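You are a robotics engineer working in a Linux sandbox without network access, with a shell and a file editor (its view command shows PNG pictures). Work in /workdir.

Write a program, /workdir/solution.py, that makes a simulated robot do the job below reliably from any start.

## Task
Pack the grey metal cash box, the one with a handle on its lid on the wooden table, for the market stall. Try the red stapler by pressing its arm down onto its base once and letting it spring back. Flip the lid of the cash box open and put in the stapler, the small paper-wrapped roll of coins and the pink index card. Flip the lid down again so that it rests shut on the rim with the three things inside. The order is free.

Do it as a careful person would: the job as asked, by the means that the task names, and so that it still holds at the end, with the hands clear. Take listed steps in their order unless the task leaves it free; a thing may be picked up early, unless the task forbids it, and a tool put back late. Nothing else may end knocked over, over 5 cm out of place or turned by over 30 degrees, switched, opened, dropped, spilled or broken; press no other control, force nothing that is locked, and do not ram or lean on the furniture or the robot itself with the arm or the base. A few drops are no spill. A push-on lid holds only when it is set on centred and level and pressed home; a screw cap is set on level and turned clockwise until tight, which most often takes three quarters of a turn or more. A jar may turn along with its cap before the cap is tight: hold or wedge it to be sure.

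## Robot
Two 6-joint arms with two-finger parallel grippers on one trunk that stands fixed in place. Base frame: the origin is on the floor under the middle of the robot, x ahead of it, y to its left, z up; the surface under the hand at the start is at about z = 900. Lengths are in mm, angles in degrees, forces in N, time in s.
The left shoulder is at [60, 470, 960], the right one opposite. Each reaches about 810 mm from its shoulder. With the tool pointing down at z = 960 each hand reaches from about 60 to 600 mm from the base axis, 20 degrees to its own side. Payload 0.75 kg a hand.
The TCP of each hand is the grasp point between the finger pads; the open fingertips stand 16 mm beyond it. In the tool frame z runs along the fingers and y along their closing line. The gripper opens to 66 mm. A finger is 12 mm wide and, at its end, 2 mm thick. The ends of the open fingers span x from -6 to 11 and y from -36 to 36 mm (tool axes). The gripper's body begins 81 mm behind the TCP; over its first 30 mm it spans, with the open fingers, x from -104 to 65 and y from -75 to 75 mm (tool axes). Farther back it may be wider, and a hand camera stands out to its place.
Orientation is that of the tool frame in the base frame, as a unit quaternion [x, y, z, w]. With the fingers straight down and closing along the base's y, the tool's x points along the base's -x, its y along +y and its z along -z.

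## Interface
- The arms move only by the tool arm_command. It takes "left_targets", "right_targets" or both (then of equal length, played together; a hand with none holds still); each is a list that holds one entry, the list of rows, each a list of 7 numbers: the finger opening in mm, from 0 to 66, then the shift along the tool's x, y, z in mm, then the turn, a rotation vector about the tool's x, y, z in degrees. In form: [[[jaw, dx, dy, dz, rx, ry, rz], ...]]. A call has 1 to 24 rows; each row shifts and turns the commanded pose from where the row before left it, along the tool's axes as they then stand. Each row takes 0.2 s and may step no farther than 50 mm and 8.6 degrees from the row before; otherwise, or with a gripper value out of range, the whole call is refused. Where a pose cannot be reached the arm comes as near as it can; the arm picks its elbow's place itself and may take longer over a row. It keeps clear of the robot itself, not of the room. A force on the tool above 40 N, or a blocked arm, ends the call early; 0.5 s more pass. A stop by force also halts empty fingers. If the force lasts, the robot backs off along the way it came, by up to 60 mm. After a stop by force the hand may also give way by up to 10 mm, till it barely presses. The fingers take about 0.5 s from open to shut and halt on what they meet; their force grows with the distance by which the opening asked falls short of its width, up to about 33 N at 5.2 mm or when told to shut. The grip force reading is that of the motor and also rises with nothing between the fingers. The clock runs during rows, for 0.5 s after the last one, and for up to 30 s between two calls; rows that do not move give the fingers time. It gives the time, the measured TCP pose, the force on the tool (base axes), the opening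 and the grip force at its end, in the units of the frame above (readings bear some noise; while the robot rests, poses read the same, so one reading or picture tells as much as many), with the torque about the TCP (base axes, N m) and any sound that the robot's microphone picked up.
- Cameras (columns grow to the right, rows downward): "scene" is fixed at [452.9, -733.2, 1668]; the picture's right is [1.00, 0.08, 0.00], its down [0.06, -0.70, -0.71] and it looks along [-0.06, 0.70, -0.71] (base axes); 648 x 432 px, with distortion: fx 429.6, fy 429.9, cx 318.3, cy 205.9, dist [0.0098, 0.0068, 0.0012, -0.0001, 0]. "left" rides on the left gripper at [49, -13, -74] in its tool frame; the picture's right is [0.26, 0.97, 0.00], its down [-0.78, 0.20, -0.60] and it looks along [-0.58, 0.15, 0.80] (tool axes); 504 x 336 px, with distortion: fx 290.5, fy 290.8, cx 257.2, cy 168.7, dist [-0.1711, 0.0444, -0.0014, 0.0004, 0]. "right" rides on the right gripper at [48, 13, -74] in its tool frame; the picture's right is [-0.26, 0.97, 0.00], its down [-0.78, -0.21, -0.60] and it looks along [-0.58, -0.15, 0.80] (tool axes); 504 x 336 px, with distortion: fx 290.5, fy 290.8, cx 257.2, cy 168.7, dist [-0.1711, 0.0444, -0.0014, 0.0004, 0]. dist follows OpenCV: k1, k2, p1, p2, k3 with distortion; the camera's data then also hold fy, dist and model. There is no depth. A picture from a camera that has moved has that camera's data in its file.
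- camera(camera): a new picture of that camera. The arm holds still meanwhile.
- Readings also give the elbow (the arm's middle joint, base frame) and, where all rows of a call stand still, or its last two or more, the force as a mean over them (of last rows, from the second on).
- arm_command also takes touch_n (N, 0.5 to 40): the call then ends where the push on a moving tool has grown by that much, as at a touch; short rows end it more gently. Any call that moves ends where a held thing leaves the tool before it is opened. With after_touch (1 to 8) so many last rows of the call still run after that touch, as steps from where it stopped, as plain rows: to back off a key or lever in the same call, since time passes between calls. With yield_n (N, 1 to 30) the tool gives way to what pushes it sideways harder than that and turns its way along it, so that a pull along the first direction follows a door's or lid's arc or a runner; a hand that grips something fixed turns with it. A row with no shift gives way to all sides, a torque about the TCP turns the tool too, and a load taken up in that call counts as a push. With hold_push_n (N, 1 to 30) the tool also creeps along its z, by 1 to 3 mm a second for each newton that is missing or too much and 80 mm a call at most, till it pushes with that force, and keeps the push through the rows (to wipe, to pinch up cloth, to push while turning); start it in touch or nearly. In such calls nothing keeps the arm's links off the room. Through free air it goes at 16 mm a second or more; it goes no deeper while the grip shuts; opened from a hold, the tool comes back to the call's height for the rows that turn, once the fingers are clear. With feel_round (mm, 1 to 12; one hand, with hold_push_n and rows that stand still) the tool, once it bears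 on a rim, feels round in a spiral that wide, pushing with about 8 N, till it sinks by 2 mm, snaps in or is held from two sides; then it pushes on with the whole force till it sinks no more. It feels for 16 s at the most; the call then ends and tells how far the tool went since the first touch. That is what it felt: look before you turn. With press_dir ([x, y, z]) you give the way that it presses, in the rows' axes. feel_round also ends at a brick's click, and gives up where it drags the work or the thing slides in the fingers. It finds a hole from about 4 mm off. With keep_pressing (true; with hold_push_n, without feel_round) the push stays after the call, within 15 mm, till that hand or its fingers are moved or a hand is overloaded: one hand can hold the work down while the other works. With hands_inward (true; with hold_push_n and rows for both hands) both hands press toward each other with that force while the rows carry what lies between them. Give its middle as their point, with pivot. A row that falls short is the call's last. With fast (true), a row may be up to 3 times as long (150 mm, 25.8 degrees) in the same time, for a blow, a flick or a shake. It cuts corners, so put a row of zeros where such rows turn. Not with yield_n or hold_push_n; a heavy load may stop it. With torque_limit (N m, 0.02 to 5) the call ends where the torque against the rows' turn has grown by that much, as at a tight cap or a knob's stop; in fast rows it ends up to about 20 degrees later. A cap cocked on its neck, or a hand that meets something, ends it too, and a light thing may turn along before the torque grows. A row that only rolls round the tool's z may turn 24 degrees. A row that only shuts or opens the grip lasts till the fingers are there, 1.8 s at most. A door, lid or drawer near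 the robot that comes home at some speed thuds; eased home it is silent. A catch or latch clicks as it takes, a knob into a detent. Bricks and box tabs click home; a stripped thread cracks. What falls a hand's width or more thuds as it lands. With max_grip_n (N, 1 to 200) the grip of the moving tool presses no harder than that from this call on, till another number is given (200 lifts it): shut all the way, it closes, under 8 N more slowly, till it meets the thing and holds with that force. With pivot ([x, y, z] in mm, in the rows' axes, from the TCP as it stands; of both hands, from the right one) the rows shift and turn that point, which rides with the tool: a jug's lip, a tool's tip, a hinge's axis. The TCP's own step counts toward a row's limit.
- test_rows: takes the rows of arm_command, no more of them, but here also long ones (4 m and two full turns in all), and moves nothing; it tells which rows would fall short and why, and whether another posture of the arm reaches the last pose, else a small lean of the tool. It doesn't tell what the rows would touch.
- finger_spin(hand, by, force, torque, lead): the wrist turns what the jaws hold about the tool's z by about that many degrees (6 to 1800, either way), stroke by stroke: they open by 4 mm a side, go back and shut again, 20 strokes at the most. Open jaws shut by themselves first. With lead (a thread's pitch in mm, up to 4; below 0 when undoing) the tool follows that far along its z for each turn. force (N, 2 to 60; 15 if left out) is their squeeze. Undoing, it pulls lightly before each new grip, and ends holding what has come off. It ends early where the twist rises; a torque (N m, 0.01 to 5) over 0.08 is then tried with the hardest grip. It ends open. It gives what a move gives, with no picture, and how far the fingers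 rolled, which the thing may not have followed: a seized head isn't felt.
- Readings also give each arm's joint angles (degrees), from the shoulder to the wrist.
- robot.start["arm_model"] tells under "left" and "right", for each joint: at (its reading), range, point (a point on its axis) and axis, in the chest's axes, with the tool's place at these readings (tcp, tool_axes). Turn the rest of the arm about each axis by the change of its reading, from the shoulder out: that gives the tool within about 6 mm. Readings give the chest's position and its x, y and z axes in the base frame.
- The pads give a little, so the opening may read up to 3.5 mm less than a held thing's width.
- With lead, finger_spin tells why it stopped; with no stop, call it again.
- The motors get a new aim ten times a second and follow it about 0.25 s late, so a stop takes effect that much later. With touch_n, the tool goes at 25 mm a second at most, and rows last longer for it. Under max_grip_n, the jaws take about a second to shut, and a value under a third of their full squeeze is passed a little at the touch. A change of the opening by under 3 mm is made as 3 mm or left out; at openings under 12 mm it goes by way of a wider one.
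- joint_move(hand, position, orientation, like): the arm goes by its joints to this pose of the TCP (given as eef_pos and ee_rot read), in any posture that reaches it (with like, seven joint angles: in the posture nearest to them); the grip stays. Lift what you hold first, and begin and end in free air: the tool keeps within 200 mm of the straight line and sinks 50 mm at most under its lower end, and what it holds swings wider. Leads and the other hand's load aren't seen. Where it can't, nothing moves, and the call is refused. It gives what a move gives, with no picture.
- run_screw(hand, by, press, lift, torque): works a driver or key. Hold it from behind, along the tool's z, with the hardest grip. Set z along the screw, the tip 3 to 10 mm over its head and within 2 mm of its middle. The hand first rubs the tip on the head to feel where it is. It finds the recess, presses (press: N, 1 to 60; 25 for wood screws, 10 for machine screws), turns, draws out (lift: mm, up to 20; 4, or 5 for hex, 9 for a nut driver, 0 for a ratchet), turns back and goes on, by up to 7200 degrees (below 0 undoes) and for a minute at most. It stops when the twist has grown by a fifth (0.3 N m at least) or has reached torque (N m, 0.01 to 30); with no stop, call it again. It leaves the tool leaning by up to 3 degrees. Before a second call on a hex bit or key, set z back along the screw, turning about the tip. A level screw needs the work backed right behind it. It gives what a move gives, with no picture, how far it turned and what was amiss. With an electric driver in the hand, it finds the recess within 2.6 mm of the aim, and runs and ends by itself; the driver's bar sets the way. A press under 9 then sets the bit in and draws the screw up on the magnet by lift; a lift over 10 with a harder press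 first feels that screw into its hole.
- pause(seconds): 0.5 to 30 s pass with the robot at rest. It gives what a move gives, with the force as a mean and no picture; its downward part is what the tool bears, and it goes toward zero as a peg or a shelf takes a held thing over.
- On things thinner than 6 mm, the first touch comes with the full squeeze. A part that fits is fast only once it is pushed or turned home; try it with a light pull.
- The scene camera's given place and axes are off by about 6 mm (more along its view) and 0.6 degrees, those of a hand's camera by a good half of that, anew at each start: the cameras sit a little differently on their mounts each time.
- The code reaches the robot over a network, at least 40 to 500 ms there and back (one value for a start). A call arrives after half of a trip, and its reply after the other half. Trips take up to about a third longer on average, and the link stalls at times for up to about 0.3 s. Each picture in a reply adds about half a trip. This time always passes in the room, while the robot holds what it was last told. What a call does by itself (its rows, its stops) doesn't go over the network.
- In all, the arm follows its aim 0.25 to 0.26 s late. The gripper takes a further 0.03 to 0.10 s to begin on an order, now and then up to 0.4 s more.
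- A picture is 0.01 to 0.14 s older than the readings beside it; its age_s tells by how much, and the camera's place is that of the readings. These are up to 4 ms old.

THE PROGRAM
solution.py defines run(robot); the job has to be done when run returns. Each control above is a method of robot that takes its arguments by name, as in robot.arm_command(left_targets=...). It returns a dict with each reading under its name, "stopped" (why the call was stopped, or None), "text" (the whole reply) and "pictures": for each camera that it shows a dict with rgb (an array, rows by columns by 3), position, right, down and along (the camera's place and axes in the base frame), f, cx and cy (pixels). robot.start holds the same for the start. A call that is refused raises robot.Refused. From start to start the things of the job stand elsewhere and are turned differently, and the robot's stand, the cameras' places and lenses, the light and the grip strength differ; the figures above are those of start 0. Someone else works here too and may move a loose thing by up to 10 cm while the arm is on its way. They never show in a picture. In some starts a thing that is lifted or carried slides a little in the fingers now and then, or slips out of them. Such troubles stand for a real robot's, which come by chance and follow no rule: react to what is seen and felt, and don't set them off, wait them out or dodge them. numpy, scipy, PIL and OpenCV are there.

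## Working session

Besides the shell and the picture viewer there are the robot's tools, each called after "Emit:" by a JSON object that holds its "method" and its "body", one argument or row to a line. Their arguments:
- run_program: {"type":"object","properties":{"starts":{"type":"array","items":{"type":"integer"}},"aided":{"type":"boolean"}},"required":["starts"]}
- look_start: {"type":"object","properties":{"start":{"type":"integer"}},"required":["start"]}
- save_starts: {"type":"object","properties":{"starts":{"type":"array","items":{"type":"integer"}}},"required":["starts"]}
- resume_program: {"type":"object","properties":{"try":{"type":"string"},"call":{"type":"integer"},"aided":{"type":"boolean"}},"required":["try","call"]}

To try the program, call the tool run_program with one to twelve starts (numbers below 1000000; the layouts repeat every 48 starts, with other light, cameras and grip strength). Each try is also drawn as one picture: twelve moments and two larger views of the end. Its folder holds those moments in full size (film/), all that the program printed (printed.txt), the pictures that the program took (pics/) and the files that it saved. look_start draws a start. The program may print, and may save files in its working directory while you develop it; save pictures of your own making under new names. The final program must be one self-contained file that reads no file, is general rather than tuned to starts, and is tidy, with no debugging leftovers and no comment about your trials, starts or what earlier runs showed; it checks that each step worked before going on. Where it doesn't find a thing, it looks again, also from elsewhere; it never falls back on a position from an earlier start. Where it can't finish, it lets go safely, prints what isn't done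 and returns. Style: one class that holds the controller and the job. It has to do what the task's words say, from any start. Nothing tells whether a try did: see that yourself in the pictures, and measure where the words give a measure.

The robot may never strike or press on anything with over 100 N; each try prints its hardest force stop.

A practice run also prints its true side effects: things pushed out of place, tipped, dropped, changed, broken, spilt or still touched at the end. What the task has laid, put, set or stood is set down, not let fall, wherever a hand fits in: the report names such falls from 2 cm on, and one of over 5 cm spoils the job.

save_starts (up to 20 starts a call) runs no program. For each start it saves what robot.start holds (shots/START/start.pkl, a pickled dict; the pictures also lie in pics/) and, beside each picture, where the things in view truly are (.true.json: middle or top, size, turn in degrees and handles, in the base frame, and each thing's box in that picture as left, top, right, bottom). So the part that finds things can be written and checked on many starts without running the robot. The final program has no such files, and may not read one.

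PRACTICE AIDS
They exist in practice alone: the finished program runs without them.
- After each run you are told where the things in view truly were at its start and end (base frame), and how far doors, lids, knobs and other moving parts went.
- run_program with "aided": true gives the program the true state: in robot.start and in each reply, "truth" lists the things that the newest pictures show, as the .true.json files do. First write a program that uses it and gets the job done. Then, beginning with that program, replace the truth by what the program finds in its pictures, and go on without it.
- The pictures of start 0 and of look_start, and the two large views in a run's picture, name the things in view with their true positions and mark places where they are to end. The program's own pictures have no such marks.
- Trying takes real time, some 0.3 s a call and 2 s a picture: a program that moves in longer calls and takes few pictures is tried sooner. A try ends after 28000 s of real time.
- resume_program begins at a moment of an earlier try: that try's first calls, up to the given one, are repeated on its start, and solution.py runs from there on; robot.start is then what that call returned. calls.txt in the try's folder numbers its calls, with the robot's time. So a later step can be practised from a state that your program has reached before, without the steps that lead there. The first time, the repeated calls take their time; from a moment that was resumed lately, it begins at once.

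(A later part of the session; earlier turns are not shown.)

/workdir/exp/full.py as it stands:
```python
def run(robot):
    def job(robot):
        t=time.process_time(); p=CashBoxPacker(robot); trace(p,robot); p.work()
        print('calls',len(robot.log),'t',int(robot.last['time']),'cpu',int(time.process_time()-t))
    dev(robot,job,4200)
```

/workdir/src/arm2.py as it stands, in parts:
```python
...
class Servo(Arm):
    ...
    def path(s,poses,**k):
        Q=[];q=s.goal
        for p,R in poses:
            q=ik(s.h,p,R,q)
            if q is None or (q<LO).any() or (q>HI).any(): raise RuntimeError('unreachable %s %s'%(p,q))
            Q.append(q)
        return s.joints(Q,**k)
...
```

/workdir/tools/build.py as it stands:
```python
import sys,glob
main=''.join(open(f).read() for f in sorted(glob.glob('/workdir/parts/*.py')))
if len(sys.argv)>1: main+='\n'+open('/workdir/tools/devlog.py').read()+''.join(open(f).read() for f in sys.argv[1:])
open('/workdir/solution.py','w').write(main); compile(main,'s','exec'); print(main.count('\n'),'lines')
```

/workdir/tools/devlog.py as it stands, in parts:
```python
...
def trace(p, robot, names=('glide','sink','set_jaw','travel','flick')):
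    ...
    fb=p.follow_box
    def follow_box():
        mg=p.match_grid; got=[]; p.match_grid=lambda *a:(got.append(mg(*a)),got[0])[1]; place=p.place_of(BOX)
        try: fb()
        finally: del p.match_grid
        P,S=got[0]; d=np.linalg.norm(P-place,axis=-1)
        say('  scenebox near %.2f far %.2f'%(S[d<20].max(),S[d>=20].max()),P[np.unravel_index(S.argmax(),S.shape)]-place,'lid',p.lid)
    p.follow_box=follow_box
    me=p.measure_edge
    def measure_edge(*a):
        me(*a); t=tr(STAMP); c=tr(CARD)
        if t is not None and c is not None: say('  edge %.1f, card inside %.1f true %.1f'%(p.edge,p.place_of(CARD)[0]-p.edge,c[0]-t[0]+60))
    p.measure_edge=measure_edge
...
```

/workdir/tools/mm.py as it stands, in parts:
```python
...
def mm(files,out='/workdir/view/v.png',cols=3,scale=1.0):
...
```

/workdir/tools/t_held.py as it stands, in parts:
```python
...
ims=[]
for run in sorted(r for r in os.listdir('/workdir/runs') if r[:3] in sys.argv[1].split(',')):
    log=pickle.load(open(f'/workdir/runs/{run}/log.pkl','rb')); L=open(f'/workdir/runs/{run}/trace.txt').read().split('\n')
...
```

Emit:
{"method": "run_program", "body": {
  "starts": [96,97,98,99,100,101,102,103,104,105,106,107]
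}}

```text
start 96: the program ran to its end; ended at 560 s after 283 calls; force stops 0; side effects: none; picture: runs/043_start96/film.png
truly, at the start (base frame, mm): stapler arm middle [383.0, -23.0, 941.0], turned to -0.0 degrees (shut 0.0, open 9.0); cash box lid middle [549.0, -227.0, 976.0], turned to -0.0 degrees (shut 0.0, open 105.0); stapler middle [382.0, -22.0, 916.0], turned -33.0 degrees; cash box middle [549.0, -229.0, 926.0], turned -177.0 degrees; coin roll middle [319.0, -398.0, 912.0], turned -97.0 degrees; index card middle [384.0, 185.0, 901.0], turned 127.0 degrees; rubber stamp middle [350.0, -480.0, 939.0], turned 90.0 degrees
truly, at the end (base frame, mm): stapler arm middle [516.0, -205.0, 947.0], turned to -0.0 degrees (shut 0.0, open 9.0); cash box lid middle [545.0, -224.0, 976.0], turned to -0.0 degrees (shut 0.0, open 105.0); stapler middle [518.0, -207.0, 922.0], turned 160.0 degrees; cash box middle [545.0, -227.0, 926.0], turned -178.0 degrees; index card middle [525.0, -245.0, 905.0], turned 8.0 degrees; rubber stamp middle [350.0, -480.0, 939.0], turned 90.0 degrees
truly, parts that move: stapler arm turns from 0 (shut) to 9 (open) degrees: -0 at the start, -0 to 9 on the way, -0 at the end; cash box lid turns from 0 (shut) to 105 (open) degrees: -0 at the start, -0 to 105 on the way, -0 at the end; badge press ram slides from 0 (shut) to 75 (open) mm: -0 at the start, -0 to -0 on the way, -0 at the end; binding punch punch lever turns from 0 (shut) to 70 (open) degrees: -0 at the start, -0 to -0 on the way, -0 at the end; badge press hand lever turns from 0 (shut) to 85 (open) degrees: -0 at the start, -0 to -0 on the way, -0 at the end; postal scale tare button slides from 0 (shut) to 2 (open) mm: -0 at the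 start, -0 to -0 on the way, -0 at the end
Could not yet open the lid: the cash box has been moved.

start 97: the program ran to its end; ended at 529 s after 273 calls; force stops 0; side effects: none; picture: runs/043_start97/film.png
truly, at the start (base frame, mm): stapler arm middle [349.0, 147.0, 941.0], turned to -0.0 degrees (shut 0.0, open 9.0); cash box lid middle [492.0, -11.0, 976.0], turned to -0.0 degrees (shut 0.0, open 105.0); stapler middle [350.0, 147.0, 916.0], turned 163.0 degrees; cash box middle [492.0, -13.0, 926.0], turned 172.0 degrees; coin roll middle [417.0, -268.0, 912.0], turned -51.0 degrees; index card middle [331.0, 347.0, 901.0], turned 110.0 degrees; rubber stamp middle [350.0, -281.0, 939.0], turned 90.0 degrees; postal scale middle [420.0, -610.0, 909.0], turned -90.0 degrees; postal scale tare button middle [334.0, -665.0, 919.0], slid to -0.0 (shut 0.0, open 2.0)
truly, at the end (base frame, mm): cash box lid middle [487.0, -8.0, 976.0], turned to -0.0 degrees (shut 0.0, open 105.0); stapler middle [452.0, -35.0, 922.0], turned 156.0 degrees; cash box middle [487.0, -11.0, 926.0], turned 173.0 degrees; rubber stamp middle [350.0, -281.0, 939.0], turned 90.0 degrees; postal scale middle [420.0, -610.0, 909.0], turned -90.0 degrees; postal scale tare button middle [334.0, -665.0, 919.0], slid to -0.0 (shut 0.0, open 2.0); microwave door middle [6.0, -708.0, 1001.0], turned to 0.0 degrees (shut 0.0, open 100.0)
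truly, parts that move: stapler arm turns from 0 (shut) to 9 (open) degrees: -0 at the start, -0 to 9 on the way, -0 at the end; cash box lid turns from 0 (shut) to 105 (open) degrees: -0 at the start, -0 to 105 on the way, -0 at the end; postal scale tare button slides from 0 (shut) to 2 (open) mm: -0 at the start, -0 to -0 on the way, -0 at the end; badge press ram slides from 0 (shut) to 75 (open) mm: -0 at the start, -0 to -0 on the way, -0 at the end; badge press hand lever turns from 0 (shut) to 85 (open) degrees: -0 at the start, -0 to -0 on the way, -0 at the end; binding punch punch lever turns from 0 (shut) to 70 (open) degrees: -0 at the start, -0 to -0 on the way, -0 at the end; microwave door turns from 0 (shut) to 100 (open) degrees: 0 at the start, 0 to 0 on the way, 0 at the end; safe two key slides from 0 (shut) to 2 (open) mm: -0 at the start, -0 to -0 on the way, -0 at the end

start 98: the program ran to its end; ended at 619 s after 372 calls; force stops 0; side effects: none; picture: runs/043_start98/film.png
truly, at the start (base frame, mm): stapler arm middle [436.0, 232.0, 941.0], turned to -0.0 degrees (shut 0.0, open 9.0); cash box lid middle [534.0, 51.0, 976.0], turned to -0.0 degrees (shut 0.0, open 105.0); stapler middle [435.0, 232.0, 916.0], turned -9.0 degrees; cash box middle [534.0, 53.0, 926.0], turned 3.0 degrees; coin roll middle [361.0, 6.0, 912.0], turned 94.0 degrees; index card middle [442.0, 423.0, 901.0], turned 43.0 degrees; postal scale tare button middle [384.0, -615.0, 919.0], slid to -0.0 (shut 0.0, open 2.0); postal scale middle [470.0, -560.0, 909.0], turned -90.0 degrees; microwave door middle [56.0, -658.0, 1001.0], turned to 0.0 degrees (shut 0.0, open 100.0); rubber stamp middle [400.0, -217.0, 939.0], turned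 90.0 degrees; outgoing parcel middle [500.0, -800.0, 934.0], turned 90.0 degrees
truly, at the end (base frame, mm): cash box lid middle [529.0, 47.0, 976.0], turned to -0.0 degrees (shut 0.0, open 105.0); cash box middle [529.0, 49.0, 926.0], turned 3.0 degrees; postal scale tare button middle [384.0, -615.0, 919.0], slid to -0.0 (shut 0.0, open 2.0); postal scale middle [470.0, -560.0, 909.0], turned -90.0 degrees; microwave door middle [56.0, -658.0, 1001.0], turned to 0.0 degrees (shut 0.0, open 100.0); rubber stamp middle [400.0, -217.0, 939.0], turned 90.0 degrees; outgoing parcel middle [500.0, -800.0, 934.0], turned 90.0 degrees
truly, parts that move: stapler arm turns from 0 (shut) to 9 (open) degrees: -0 at the start, -0 to 9 on the way, -0 at the end; cash box lid turns from 0 (shut) to 105 (open) degrees: -0 at the start, -0 to 105 on the way, -0 at the end; postal scale tare button slides from 0 (shut) to 2 (open) mm: -0 at the start, -0 to -0 on the way, -0 at the end; microwave door turns from 0 (shut) to 100 (open) degrees: 0 at the start, 0 to 0 on the way, 0 at the end; badge press ram slides from 0 (shut) to 75 (open) mm: -0 at the start, -0 to -0 on the way, -0 at the end; badge press hand lever turns from 0 (shut) to 85 (open) degrees: -0 at the start, -0 to -0 on the way, -0 at the end; binding punch punch lever turns from 0 (shut) to 70 (open) degrees: -0 at the start, -0 to -0 on the way, -0 at the end
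Could not yet put the coin roll in: the coin roll does not show where it was.
Could not yet put the coin roll in: the coin roll has been moved.

start 99: the program ran to its end; ended at 402 s after 232 calls; force stops 0; side effects: none; picture: runs/043_start99/film.png
truly, at the start (base frame, mm): stapler arm middle [422.0, 94.0, 941.0], turned to -0.0 degrees (shut 0.0, open 9.0); cash box lid middle [558.0, -80.0, 976.0], turned to -0.0 degrees (shut 0.0, open 105.0); stapler middle [421.0, 94.0, 916.0], turned -3.0 degrees; cash box middle [560.0, -80.0, 926.0], turned -90.0 degrees; coin roll middle [449.0, -129.0, 912.0], turned -90.0 degrees; index card middle [460.0, 256.0, 901.0], turned 44.0 degrees; rubber stamp middle [400.0, -330.0, 939.0], turned 90.0 degrees; postal scale tare button middle [384.0, -615.0, 919.0], slid to -0.0 (shut 0.0, open 2.0); postal scale middle [470.0, -560.0, 909.0], turned -90.0 degrees; microwave door middle [56.0, -658.0, 1001.0], turned to 0.0 degrees (shut 0.0, open 100.0); outgoing parcel middle [500.0, -800.0, 934.0], turned 90.0 degrees
truly, at the end (base frame, mm): cash box lid middle [574.0, -77.0, 976.0], turned to -0.0 degrees (shut 0.0, open 105.0); cash box middle [576.0, -77.0, 926.0], turned -92.0 degrees; index card middle [573.0, -53.0, 907.0], turned -69.0 degrees; rubber stamp middle [400.0, -330.0, 939.0], turned 90.0 degrees; postal scale tare button middle [384.0, -615.0, 919.0], slid to -0.0 (shut 0.0, open 2.0); postal scale middle [470.0, -560.0, 909.0], turned -90.0 degrees; microwave door middle [56.0, -658.0, 1001.0], turned to 0.0 degrees (shut 0.0, open 100.0); outgoing parcel middle [500.0, -800.0, 934.0], turned 90.0 degrees
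truly, parts that move: stapler arm turns from 0 (shut) to 9 (open) degrees: -0 at the start, -0 to 9 on the way, -0 at the end; cash box lid turns from 0 (shut) to 105 (open) degrees: -0 at the start, -0 to 105 on the way, -0 at the end; postal scale tare button slides from 0 (shut) to 2 (open) mm: -0 at the start, -0 to -0 on the way, -0 at the end; microwave door turns from 0 (shut) to 100 (open) degrees: 0 at the start, 0 to 0 on the way, 0 at the end; badge press ram slides from 0 (shut) to 75 (open) mm: -0 at the start, -0 to -0 on the way, -0 at the end; binding punch punch lever turns from 0 (shut) to 70 (open) degrees: -0 at the start, -0 to -0 on the way, -0 at the end; safe three key slides from 0 (shut) to 2 (open) mm: -0 at the start, -0 to -0 on the way, -0 at the end; safe two key slides from 0 (shut) to 2 (open) mm: -0 at the start, -0 to -0 on the way, -0 at the end

start 100: the program ran to its end; ended at 473 s after 270 calls; force stops 0; side effects: none; picture: runs/043_start100/film.png
truly, at the start (base frame, mm): stapler arm middle [411.0, 145.0, 941.0], turned to -0.0 degrees (shut 0.0, open 9.0); cash box lid middle [590.0, -106.0, 976.0], turned to -0.0 degrees (shut 0.0, open 105.0); stapler middle [412.0, 144.0, 916.0], turned 143.0 degrees; cash box middle [591.0, -108.0, 926.0], turned -162.0 degrees; coin roll middle [365.0, -274.0, 912.0], turned 110.0 degrees; index card middle [352.0, 322.0, 901.0], turned 11.0 degrees; rubber stamp middle [350.0, -380.0, 939.0], turned 90.0 degrees; postal scale middle [420.0, -610.0, 909.0], turned -90.0 degrees; postal scale tare button middle [334.0, -665.0, 919.0], slid to -0.0 (shut 0.0, open 2.0); badge press ram middle [705.0, -310.0, 1046.0], slid to -0.0 (shut 0.0, open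 75.0)
truly, at the end (base frame, mm): stapler arm middle [556.0, -111.0, 947.0], turned to -0.0 degrees (shut 0.0, open 9.0); cash box lid middle [587.0, -112.0, 976.0], turned to -0.0 degrees (shut 0.0, open 105.0); stapler middle [554.0, -111.0, 922.0], turned 1.0 degrees; cash box middle [587.0, -114.0, 926.0], turned -162.0 degrees; index card middle [554.0, -130.0, 905.0], turned -74.0 degrees; rubber stamp middle [350.0, -380.0, 939.0], turned 90.0 degrees; postal scale middle [420.0, -610.0, 909.0], turned -90.0 degrees; postal scale tare button middle [334.0, -665.0, 919.0], slid to -0.0 (shut 0.0, open 2.0); microwave door middle [6.0, -708.0, 1001.0], turned to 0.0 degrees (shut 0.0, open 100.0)
truly, parts that move: stapler arm turns from 0 (shut) to 9 (open) degrees: -0 at the start, -0 to 9 on the way, -0 at the end; cash box lid turns from 0 (shut) to 105 (open) degrees: -0 at the start, -0 to 105 on the way, -0 at the end; postal scale tare button slides from 0 (shut) to 2 (open) mm: -0 at the start, -0 to -0 on the way, -0 at the end; badge press ram slides from 0 (shut) to 75 (open) mm: -0 at the start, -0 to -0 on the way, -0 at the end; badge press hand lever turns from 0 (shut) to 85 (open) degrees: -0 at the start, -0 to -0 on the way, -0 at the end; binding punch punch lever turns from 0 (shut) to 70 (open) degrees: -0 at the start, -0 to -0 on the way, -0 at the end; safe three key slides from 0 (shut) to 2 (open) mm: -0 at the start, -0 to -0 on the way, -0 at the end; safe two key slides from 0 (shut) to 2 (open) mm: -0 at the start, -0 to -0 on the way, -0 at the end

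start 101: the program ran to its end; ended at 671 s after 350 calls; force stops 0; side effects: none; picture: runs/043_start101/film.png
truly, at the start (base frame, mm): stapler arm middle [485.0, 56.0, 941.0], turned to -0.0 degrees (shut 0.0, open 9.0); cash box lid middle [634.0, -202.0, 976.0], turned to -0.0 degrees (shut 0.0, open 105.0); stapler middle [485.0, 57.0, 916.0], turned -95.0 degrees; cash box middle [636.0, -202.0, 926.0], turned -87.0 degrees; coin roll middle [410.0, -199.0, 912.0], turned -99.0 degrees; index card middle [422.0, 261.0, 901.0], turned 91.0 degrees; rubber stamp middle [450.0, -382.0, 939.0], turned 90.0 degrees; postal scale middle [520.0, -710.0, 909.0], turned -90.0 degrees; microwave door middle [106.0, -808.0, 1001.0], turned to 0.0 degrees (shut 0.0, open 100.0)
truly, at the end (base frame, mm): cash box lid middle [631.0, -197.0, 976.0], turned to -0.0 degrees (shut 0.0, open 105.0); cash box middle [634.0, -197.0, 926.0], turned -85.0 degrees; index card middle [666.0, -212.0, 907.0], turned 89.0 degrees; rubber stamp middle [450.0, -382.0, 939.0], turned 90.0 degrees; postal scale middle [520.0, -710.0, 909.0], turned -90.0 degrees; microwave door middle [106.0, -808.0, 1001.0], turned to 0.0 degrees (shut 0.0, open 100.0)
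truly, parts that move: stapler arm turns from 0 (shut) to 9 (open) degrees: -0 at the start, -0 to 9 on the way, -0 at the end; cash box lid turns from 0 (shut) to 105 (open) degrees: -0 at the start, -0 to 105 on the way, -0 at the end; microwave door turns from 0 (shut) to 100 (open) degrees: 0 at the start, 0 to 0 on the way, 0 at the end; badge press ram slides from 0 (shut) to 75 (open) mm: -0 at the start, -0 to -0 on the way, -0 at the end; badge press hand lever turns from 0 (shut) to 85 (open) degrees: -0 at the start, -0 to -0 on the way, -0 at the end; binding punch punch lever turns from 0 (shut) to 70 (open) degrees: -0 at the start, -0 to -0 on the way, -0 at the end; safe two key slides from 0 (shut) to 2 (open) mm: -0 at the start, -0 to -0 on the way, -0 at the end; safe one key slides from 0 (shut) to 2 (open) mm: -0 at the start, -0 to -0 on the way, -0 at the end
Could not yet put the index card in: the card cannot be taken from where it lies.

start 102: the program ran to its end; ended at 647 s after 358 calls; force stops 1, the hardest at 46 N; side effects: none; picture: runs/043_start102/film.png
truly, at the start (base frame, mm): stapler arm middle [397.0, 118.0, 941.0], turned to -0.0 degrees (shut 0.0, open 9.0); cash box lid middle [561.0, -71.0, 976.0], turned to -0.0 degrees (shut 0.0, open 105.0); stapler middle [398.0, 117.0, 916.0], turned 156.0 degrees; cash box middle [561.0, -69.0, 926.0], turned -4.0 degrees; coin roll middle [387.0, -292.0, 912.0], turned -80.0 degrees; index card middle [402.0, 276.0, 901.0], turned -113.0 degrees; rubber stamp middle [400.0, -380.0, 939.0], turned 90.0 degrees; postal scale tare button middle [384.0, -665.0, 919.0], slid to -0.0 (shut 0.0, open 2.0); postal scale middle [470.0, -610.0, 909.0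], turned -90.0 degrees; microwave door middle [56.0, -708.0, 1001.0], turned to 0.0 degrees (shut 0.0, open 100.0)
truly, at the end (base frame, mm): cash box lid middle [583.0, -56.0, 976.0], turned to -0.0 degrees (shut 0.0, open 105.0); cash box middle [583.0, -54.0, 926.0], turned -1.0 degrees; coin roll middle [543.0, -88.0, 919.0], turned 73.0 degrees; index card middle [565.0, -63.0, 905.0], turned -173.0 degrees; rubber stamp middle [400.0, -380.0, 939.0], turned 90.0 degrees; postal scale tare button middle [384.0, -665.0, 919.0], slid to -0.0 (shut 0.0, open 2.0); postal scale middle [470.0, -610.0, 909.0], turned -90.0 degrees; microwave door middle [56.0, -708.0, 1001.0], turned to 0.0 degrees (shut 0.0, open 100.0)
truly, parts that move: stapler arm turns from 0 (shut) to 9 (open) degrees: -0 at the start, -0 to 9 on the way, -0 at the end; cash box lid turns from 0 (shut) to 105 (open) degrees: -0 at the start, -0 to 105 on the way, -0 at the end; postal scale tare button slides from 0 (shut) to 2 (open) mm: -0 at the start, -0 to -0 on the way, -0 at the end; microwave door turns from 0 (shut) to 100 (open) degrees: 0 at the start, 0 to 0 on the way, 0 at the end; badge press ram slides from 0 (shut) to 75 (open) mm: -0 at the start, -0 to -0 on the way, -0 at the end; binding punch punch lever turns from 0 (shut) to 70 (open) degrees: -0 at the start, -0 to -0 on the way, -0 at the end; safe three key slides from 0 (shut) to 2 (open) mm: -0 at the start, -0 to -0 on the way, -0 at the end; safe two key slides from 0 (shut) to 2 (open) mm: -0 at the start, -0 to -0 on the way, -0 at the end
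Could not yet put the index card in: the cash box has been moved.
Could not yet put the index card in: stopped in row 5 (right hand): the force on the tool passed its limit at 46 N (the readings are from after the stop); the commanded pose is now the measured one.

start 103: the program ran to its end; ended at 315 s after 183 calls; force stops 0; side effects: none; picture: runs/043_start103/film.png
truly, at the start (base frame, mm): stapler arm middle [422.0, -53.0, 941.0], turned to -0.0 degrees (shut 0.0, open 9.0); cash box lid middle [620.0, -121.0, 976.0], turned to -0.0 degrees (shut 0.0, open 105.0); stapler middle [422.0, -54.0, 916.0], turned 89.0 degrees; cash box middle [620.0, -119.0, 926.0], turned -3.0 degrees; coin roll middle [384.0, -240.0, 912.0], turned 168.0 degrees; index card middle [395.0, 235.0, 901.0], turned -39.0 degrees; rubber stamp middle [400.0, -430.0, 939.0], turned 90.0 degrees; postal scale tare button middle [384.0, -715.0, 919.0], slid to -0.0 (shut 0.0, open 2.0); postal scale middle [470.0, -660.0, 909.0], turned -90.0 degrees; microwave door middle [56.0, -758.0, 1001.0], turned to 0.0 degrees (shut 0.0, open 100.0)
truly, at the end (base frame, mm): stapler arm middle [594.0, -123.0, 947.0], turned to -0.0 degrees (shut 0.0, open 9.0); cash box lid middle [622.0, -106.0, 976.0], turned to -0.0 degrees (shut 0.0, open 105.0); stapler middle [593.0, -123.0, 922.0], turned 26.0 degrees; cash box middle [622.0, -104.0, 926.0], turned -4.0 degrees; index card middle [603.0, -87.0, 906.0], turned -27.0 degrees; rubber stamp middle [400.0, -430.0, 939.0], turned 90.0 degrees; postal scale tare button middle [384.0, -715.0, 919.0], slid to -0.0 (shut 0.0, open 2.0); postal scale middle [470.0, -660.0, 909.0], turned -90.0 degrees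; microwave door middle [56.0, -758.0, 1001.0], turned to 0.0 degrees (shut 0.0, open 100.0)
truly, parts that move: stapler arm turns from 0 (shut) to 9 (open) degrees: -0 at the start, -0 to 9 on the way, -0 at the end; cash box lid turns from 0 (shut) to 105 (open) degrees: -0 at the start, -0 to 105 on the way, -0 at the end; postal scale tare button slides from 0 (shut) to 2 (open) mm: -0 at the start, -0 to -0 on the way, -0 at the end; microwave door turns from 0 (shut) to 100 (open) degrees: 0 at the start, 0 to 0 on the way, 0 at the end; badge press ram slides from 0 (shut) to 75 (open) mm: -0 at the start, -0 to -0 on the way, -0 at the end; badge press hand lever turns from 0 (shut) to 85 (open) degrees: -0 at the start, -0 to -0 on the way, -0 at the end; binding punch punch lever turns from 0 (shut) to 70 (open) degrees: -0 at the start, -0 to -0 on the way, -0 at the end; safe one key slides from 0 (shut) to 2 (open) mm: -0 at the start, -0 to -0 on the way, -0 at the end

start 104: the program ran to its end; ended at 675 s after 380 calls; force stops 0; side effects: none; picture: runs/043_start104/film.png
truly, at the start (base frame, mm): stapler arm middle [386.0, 20.0, 941.0], turned to -0.0 degrees (shut 0.0, open 9.0); cash box lid middle [555.0, -199.0, 976.0], turned to -0.0 degrees (shut 0.0, open 105.0); stapler middle [387.0, 21.0, 916.0], turned -119.0 degrees; cash box middle [553.0, -199.0, 926.0], turned 82.0 degrees; coin roll middle [392.0, -288.0, 912.0], turned 108.0 degrees; index card middle [400.0, 140.0, 901.0], turned 0.0 degrees; rubber stamp middle [400.0, -430.0, 939.0], turned 90.0 degrees; postal scale tare button middle [384.0, -715.0, 919.0], slid to -0.0 (shut 0.0, open 2.0); postal scale middle [470.0, -660.0, 909.0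], turned -90.0 degrees; microwave door middle [56.0, -758.0, 1001.0], turned to 0.0 degrees (shut 0.0, open 100.0)
truly, at the end (base frame, mm): cash box lid middle [552.0, -201.0, 976.0], turned to -0.0 degrees (shut 0.0, open 105.0); cash box middle [550.0, -201.0, 926.0], turned 83.0 degrees; index card middle [542.0, -172.0, 906.0], turned 101.0 degrees; rubber stamp middle [400.0, -430.0, 939.0], turned 90.0 degrees; postal scale tare button middle [384.0, -715.0, 919.0], slid to -0.0 (shut 0.0, open 2.0); postal scale middle [470.0, -660.0, 909.0], turned -90.0 degrees; microwave door middle [56.0, -758.0, 1001.0], turned to 0.0 degrees (shut 0.0, open 100.0)
truly, parts that move: stapler arm turns from 0 (shut) to 9 (open) degrees: -0 at the start, -0 to 9 on the way, -0 at the end; cash box lid turns from 0 (shut) to 105 (open) degrees: -0 at the start, -0 to 105 on the way, -0 at the end; postal scale tare button slides from 0 (shut) to 2 (open) mm: -0 at the start, -0 to -0 on the way, -0 at the end; microwave door turns from 0 (shut) to 100 (open) degrees: 0 at the start, 0 to 0 on the way, 0 at the end; badge press ram slides from 0 (shut) to 75 (open) mm: -0 at the start, -0 to -0 on the way, -0 at the end; badge press hand lever turns from 0 (shut) to 85 (open) degrees: -0 at the start, -0 to -0 on the way, -0 at the end; safe one key slides from 0 (shut) to 2 (open) mm: -0 at the start, -0 to -0 on the way, -0 at the end; safe three key slides from 0 (shut) to 2 (open) mm: -0 at the start, -0 to -0 on the way, -0 at the end
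Could not yet open the lid: the coin roll does not show where it was.
Could not yet open the lid: the lid did not come up.
Could not yet open the lid: the lid fell shut again.
Could not yet open the lid: the lid did not come up.
Could not yet open the lid: the lid fell shut again.
Could not yet shut the lid: the lid is still open.

start 105: the program ran to its end; ended at 462 s after 247 calls; force stops 0; side effects: index card was let fall 3 cm into its place; picture: runs/043_start105/film.png
truly, at the start (base frame, mm): stapler arm middle [367.0, 32.0, 941.0], turned to -0.0 degrees (shut 0.0, open 9.0); cash box lid middle [594.0, -106.0, 976.0], turned to -0.0 degrees (shut 0.0, open 105.0); stapler middle [367.0, 33.0, 916.0], turned -87.0 degrees; cash box middle [594.0, -108.0, 926.0], turned 170.0 degrees; coin roll middle [347.0, -165.0, 912.0], turned 142.0 degrees; index card middle [392.0, 183.0, 901.0], turned -6.0 degrees; rubber stamp middle [350.0, -380.0, 939.0], turned 90.0 degrees; postal scale middle [420.0, -610.0, 909.0], turned -90.0 degrees; postal scale tare button middle [334.0, -665.0, 919.0], slid to -0.0 (shut 0.0, open 2.0); badge press ram middle [705.0, -310.0, 1046.0], slid to -0.0 (shut 0.0, open 75.0)
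truly, at the end (base frame, mm): stapler arm middle [589.0, -102.0, 947.0], turned to -0.0 degrees (shut 0.0, open 9.0); cash box lid middle [586.0, -116.0, 976.0], turned to -0.0 degrees (shut 0.0, open 105.0); stapler middle [591.0, -103.0, 922.0], turned 171.0 degrees; cash box middle [586.0, -118.0, 926.0], turned 170.0 degrees; index card middle [571.0, -130.0, 905.0], turned -168.0 degrees; rubber stamp middle [350.0, -380.0, 939.0], turned 90.0 degrees; postal scale tare button middle [334.0, -665.0, 919.0], slid to -0.0 (shut 0.0, open 2.0); postal scale middle [420.0, -610.0, 909.0], turned -90.0 degrees; microwave door middle [6.0, -708.0, 1001.0], turned to 0.0 degrees (shut 0.0, open 100.0)
truly, parts that move: stapler arm turns from 0 (shut) to 9 (open) degrees: -0 at the start, -0 to 9 on the way, -0 at the end; cash box lid turns from 0 (shut) to 105 (open) degrees: -0 at the start, -0 to 105 on the way, -0 at the end; postal scale tare button slides from 0 (shut) to 2 (open) mm: -0 at the start, -0 to -0 on the way, -0 at the end; badge press ram slides from 0 (shut) to 75 (open) mm: -0 at the start, -0 to -0 on the way, 0 at the end; binding punch punch lever turns from 0 (shut) to 70 (open) degrees: -0 at the start, -0 to -0 on the way, -0 at the end; microwave door turns from 0 (shut) to 100 (open) degrees: 0 at the start, 0 to 0 on the way, 0 at the end; badge press hand lever turns from 0 (shut) to 85 (open) degrees: -0 at the start, -0 to -0 on the way, -0 at the end; safe three key slides from 0 (shut) to 2 (open) mm: -0 at the start, -0 to -0 on the way, -0 at the end

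start 106: the program ran to its end; ended at 532 s after 282 calls; force stops 0; side effects: none; picture: runs/043_start106/film.png
truly, at the start (base frame, mm): stapler arm middle [341.0, -30.0, 941.0], turned to -0.0 degrees (shut 0.0, open 9.0); cash box lid middle [569.0, -140.0, 976.0], turned to -0.0 degrees (shut 0.0, open 105.0); stapler middle [340.0, -29.0, 916.0], turned -45.0 degrees; cash box middle [569.0, -138.0, 926.0], turned 5.0 degrees; coin roll middle [399.0, -308.0, 912.0], turned 81.0 degrees; index card middle [375.0, 219.0, 901.0], turned 46.0 degrees; rubber stamp middle [350.0, -380.0, 939.0], turned 90.0 degrees; postal scale middle [420.0, -610.0, 909.0], turned -90.0 degrees; postal scale tare button middle [334.0, -665.0, 919.0], slid to -0.0 (shut 0.0, open 2.0); microwave door middle [6.0, -708.0, 1001.0], turned to 0.0 degrees (shut 0.0, open 100.0); badge press ram middle [705.0, -310.0, 1046.0], slid to -0.0 (shut 0.0, open 75.0)
truly, at the end (base frame, mm): stapler arm middle [539.0, -151.0, 947.0], turned to -0.0 degrees (shut 0.0, open 9.0); cash box lid middle [571.0, -141.0, 976.0], turned to -0.0 degrees (shut 0.0, open 105.0); stapler middle [540.0, -150.0, 922.0], turned -145.0 degrees; cash box middle [571.0, -139.0, 926.0], turned 4.0 degrees; index card middle [583.0, -159.0, 905.0], turned 2.0 degrees; rubber stamp middle [350.0, -380.0, 939.0], turned 90.0 degrees; postal scale middle [420.0, -610.0, 909.0], turned -90.0 degrees; postal scale tare button middle [334.0, -665.0, 919.0], slid to -0.0 (shut 0.0, open 2.0); microwave door middle [6.0, -708.0, 1001.0], turned to 0.0 degrees (shut 0.0, open 100.0)
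truly, parts that move: stapler arm turns from 0 (shut) to 9 (open) degrees: -0 at the start, -0 to 9 on the way, -0 at the end; cash box lid turns from 0 (shut) to 105 (open) degrees: -0 at the start, -0 to 105 on the way, -0 at the end; postal scale tare button slides from 0 (shut) to 2 (open) mm: -0 at the start, -0 to -0 on the way, -0 at the end; microwave door turns from 0 (shut) to 100 (open) degrees: 0 at the start, 0 to 0 on the way, 0 at the end; badge press ram slides from 0 (shut) to 75 (open) mm: -0 at the start, -0 to -0 on the way, -0 at the end; binding punch punch lever turns from 0 (shut) to 70 (open) degrees: -0 at the start, -0 to -0 on the way, -0 at the end; safe one key slides from 0 (shut) to 2 (open) mm: -0 at the start, -0 to -0 on the way, -0 at the end; badge press hand lever turns from 0 (shut) to 85 (open) degrees: -0 at the start, -0 to -0 on the way, -0 at the end
Could not yet open the lid: the cash box has been moved.
Could not yet put the coin roll in: the coin roll has been moved.

start 107: the program ran to its end; ended at 479 s after 264 calls; force stops 0; side effects: none; picture: runs/043_start107/film.png
truly, at the start (base frame, mm): stapler arm middle [395.0, -25.0, 941.0], turned to -0.0 degrees (shut 0.0, open 9.0); cash box lid middle [545.0, -167.0, 976.0], turned to -0.0 degrees (shut 0.0, open 105.0); stapler middle [395.0, -26.0, 916.0], turned 96.0 degrees; cash box middle [547.0, -167.0, 926.0], turned -86.0 degrees; coin roll middle [354.0, -207.0, 912.0], turned -99.0 degrees; index card middle [409.0, 217.0, 901.0], turned 117.0 degrees; rubber stamp middle [400.0, -430.0, 939.0], turned 90.0 degrees; postal scale tare button middle [384.0, -715.0, 919.0], slid to -0.0 (shut 0.0, open 2.0); postal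 scale middle [470.0, -660.0, 909.0], turned -90.0 degrees; microwave door middle [56.0, -758.0, 1001.0], turned to 0.0 degrees (shut 0.0, open 100.0)
truly, at the end (base frame, mm): stapler arm middle [551.0, -202.0, 947.0], turned to -0.0 degrees (shut 0.0, open 9.0); cash box lid middle [547.0, -171.0, 976.0], turned to -0.0 degrees (shut 0.0, open 105.0); stapler middle [550.0, -203.0, 921.0], turned 56.0 degrees; cash box middle [549.0, -171.0, 926.0], turned -83.0 degrees; index card middle [572.0, -118.0, 906.0], turned 101.0 degrees; rubber stamp middle [400.0, -430.0, 939.0], turned 90.0 degrees; postal scale tare button middle [384.0, -715.0, 919.0], slid to -0.0 (shut 0.0, open 2.0); postal scale middle [470.0, -660.0, 909.0], turned -90.0 degrees; microwave door middle [56.0, -758.0, 1001.0], turned to 0.0 degrees (shut 0.0, open 100.0)
truly, parts that move: stapler arm turns from 0 (shut) to 9 (open) degrees: -0 at the start, -0 to 9 on the way, -0 at the end; cash box lid turns from 0 (shut) to 105 (open) degrees: -0 at the start, -0 to 105 on the way, -0 at the end; postal scale tare button slides from 0 (shut) to 2 (open) mm: -0 at the start, -0 to -0 on the way, -0 at the end; microwave door turns from 0 (shut) to 100 (open) degrees: 0 at the start, 0 to 0 on the way, 0 at the end; badge press ram slides from 0 (shut) to 75 (open) mm: -0 at the start, -0 to -0 on the way, -0 at the end; badge press hand lever turns from 0 (shut) to 85 (open) degrees: -0 at the start, -0 to -0 on the way, -0 at the end; binding punch punch lever turns from 0 (shut) to 70 (open) degrees: -0 at the start, -0 to -0 on the way, -0 at the end; safe two key slides from 0 (shut) to 2 (open) mm: -0 at the start, -0 to -0 on the way, -0 at the end
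Could not yet put the stapler in: the cash box has been moved.
```

```bash
cd /workdir; ls runs/043_start96 runs/043_start96/film; ls runs/043_start96/pics | tail -30 | tr '\n' ' '; tail -5 runs/043_start96/calls.txt | cut -c1-200; du -sh runs; df -h /workdir | tail -1; cat tools/mm.py
```

```text
runs/043_start96:
calls.txt
film
film.png
pics
printed.txt
solution.py

runs/043_start96/film:
00_0s.png
01_20s.png
02_66s.png
03_96s.png
04_121s.png
05_168s.png
06_211s.png
07_278s.png
08_331s.png
09_412s.png
10_521s.png
11_560s.png
247_right.json 247_right.png 250_right.json 250_right.png 253_right.json 253_right.png 255_right.json 255_right.png 260_right.json 260_right.png 261_scene.json 261_scene.png 272_right.json 272_right.png 276_right.json 276_right.png 278_right.json 278_right.png 279_scene.json 279_scene.png 294_right.json 294_right.png 296_right.json 296_right.png 302_right.json 302_right.png 303_scene.json 303_scene.png 320_right.json 320_right.png 279 553.3 s arm_command
280 555.6 s arm_command
281 555.9 s camera
282 557.7 s arm_command
283 560.0 s arm_command
13G	runs
/dev/vda        252G   14G   68G  17% /
import sys,cv2,numpy as np,os
def mm(files,out='/workdir/view/v.png',cols=3,scale=1.0):
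    ims=[]
    for f in files:
        im=cv2.imread(f) if isinstance(f,str) else f
        im=cv2.resize(im,(int(648*scale),int(432*scale)),interpolation=cv2.INTER_CUBIC)
        if isinstance(f,str): cv2.putText(im,os.path.basename(f)[:-4],(3,14),0,0.5,(0,255,255),1)
        ims.append(im)
    while len(ims)%cols: ims.append(np.zeros_like(ims[0]))
    cv2.imwrite(out,np.vstack([np.hstack(ims[i:i+cols]) for i in range(0,len(ims),cols)]))
if __name__=='__main__':
    mm(sys.argv[3:],cols=int(sys.argv[1]),scale=float(sys.argv[2]))
```

```bash
cd /workdir/tools; cat > ends.py <<'E'
"""ends.py RUN -> view/v.png: per try the last good look into the open box, and the film's last moment"""
import sys,os,glob,cv2,numpy as np
from mm import mm
ims=[]
for run in sorted((r for r in os.listdir('/workdir/runs') if r[:3]==sys.argv[1]),key=lambda r:int(r[9:])):
    got=[]
    for f in sorted(glob.glob(f'/workdir/runs/{run}/pics/*t.png'),key=lambda f:-int(os.path.basename(f).split('_')[0])):
        im=cv2.imread(f); b,g,r=np.moveaxis(np.log(im+6.),-1,0)
        red=((r-g>0.8)&(abs(g-b)<0.22)).sum(); pink=((r-g>0.35)&(r-g<0.75)&(b-g>0.05)).sum()
        if red>500 and pink>100: got.append((red+pink,f,im))
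        if len(got)==2: break
    _,f,im=max(got,key=lambda a:a[0]); cv2.putText(im,run[9:]+':'+os.path.basename(f)[:3],(3,24),0,0.9,(0,255,255),2)
    ims+=[im,cv2.imread(sorted(glob.glob(f'/workdir/runs/{run}/film/*.png'))[-1])]
mm(ims,cols=6,scale=0.48)
E
python3 ends.py 043
```

```text
(no output)
```

View /workdir/view/v.png

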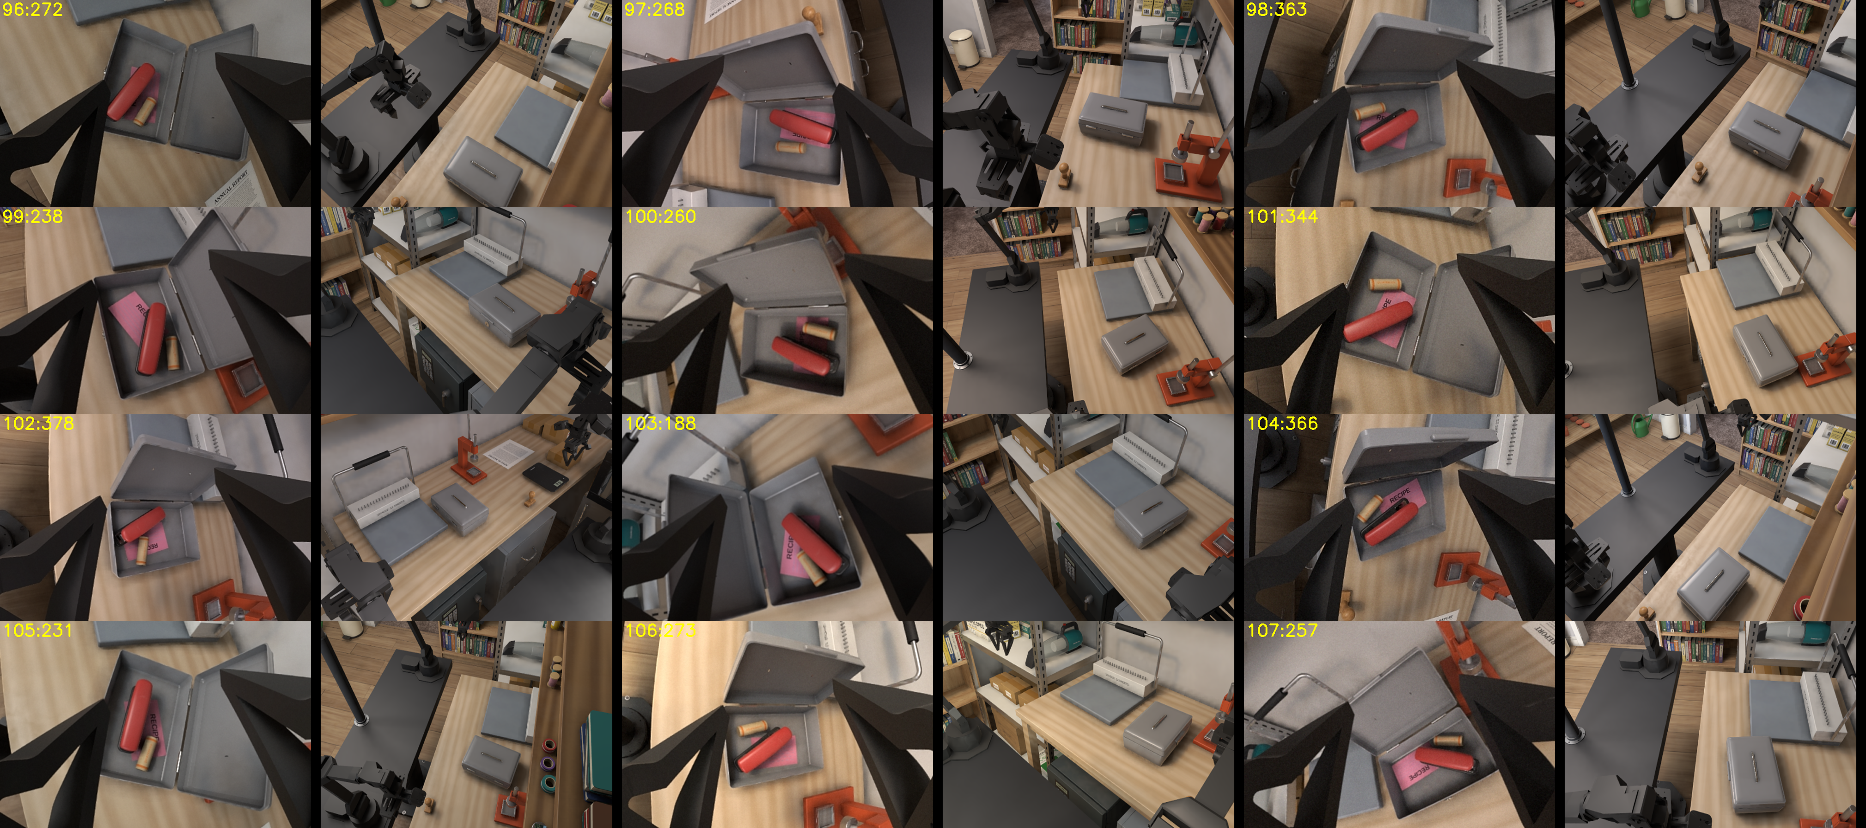

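```bash
cd /workdir; cp solution.py solution_043.py; rm -rf parts_v7; cp -r parts parts_v7; python3 - <<'E'
s=open('/workdir/tools/devlog.py').read()
s=s.replace("    me=p.measure_edge\n","""    at=p.attempt
    def attempt(action):
        def g():
            try: action()
            except (ValueError,IndexError,cv2.error): print(traceback.format_exc()[-700:]); raise
        return at(g)
    p.attempt=attempt
    me=p.measure_edge
""").replace("S[d>=20].max()","S[d>40].max()")
open('/workdir/tools/devlog.py','w').write(s)
E
python3 tools/build.py exp/full.py
```

```text
2094 lines
```

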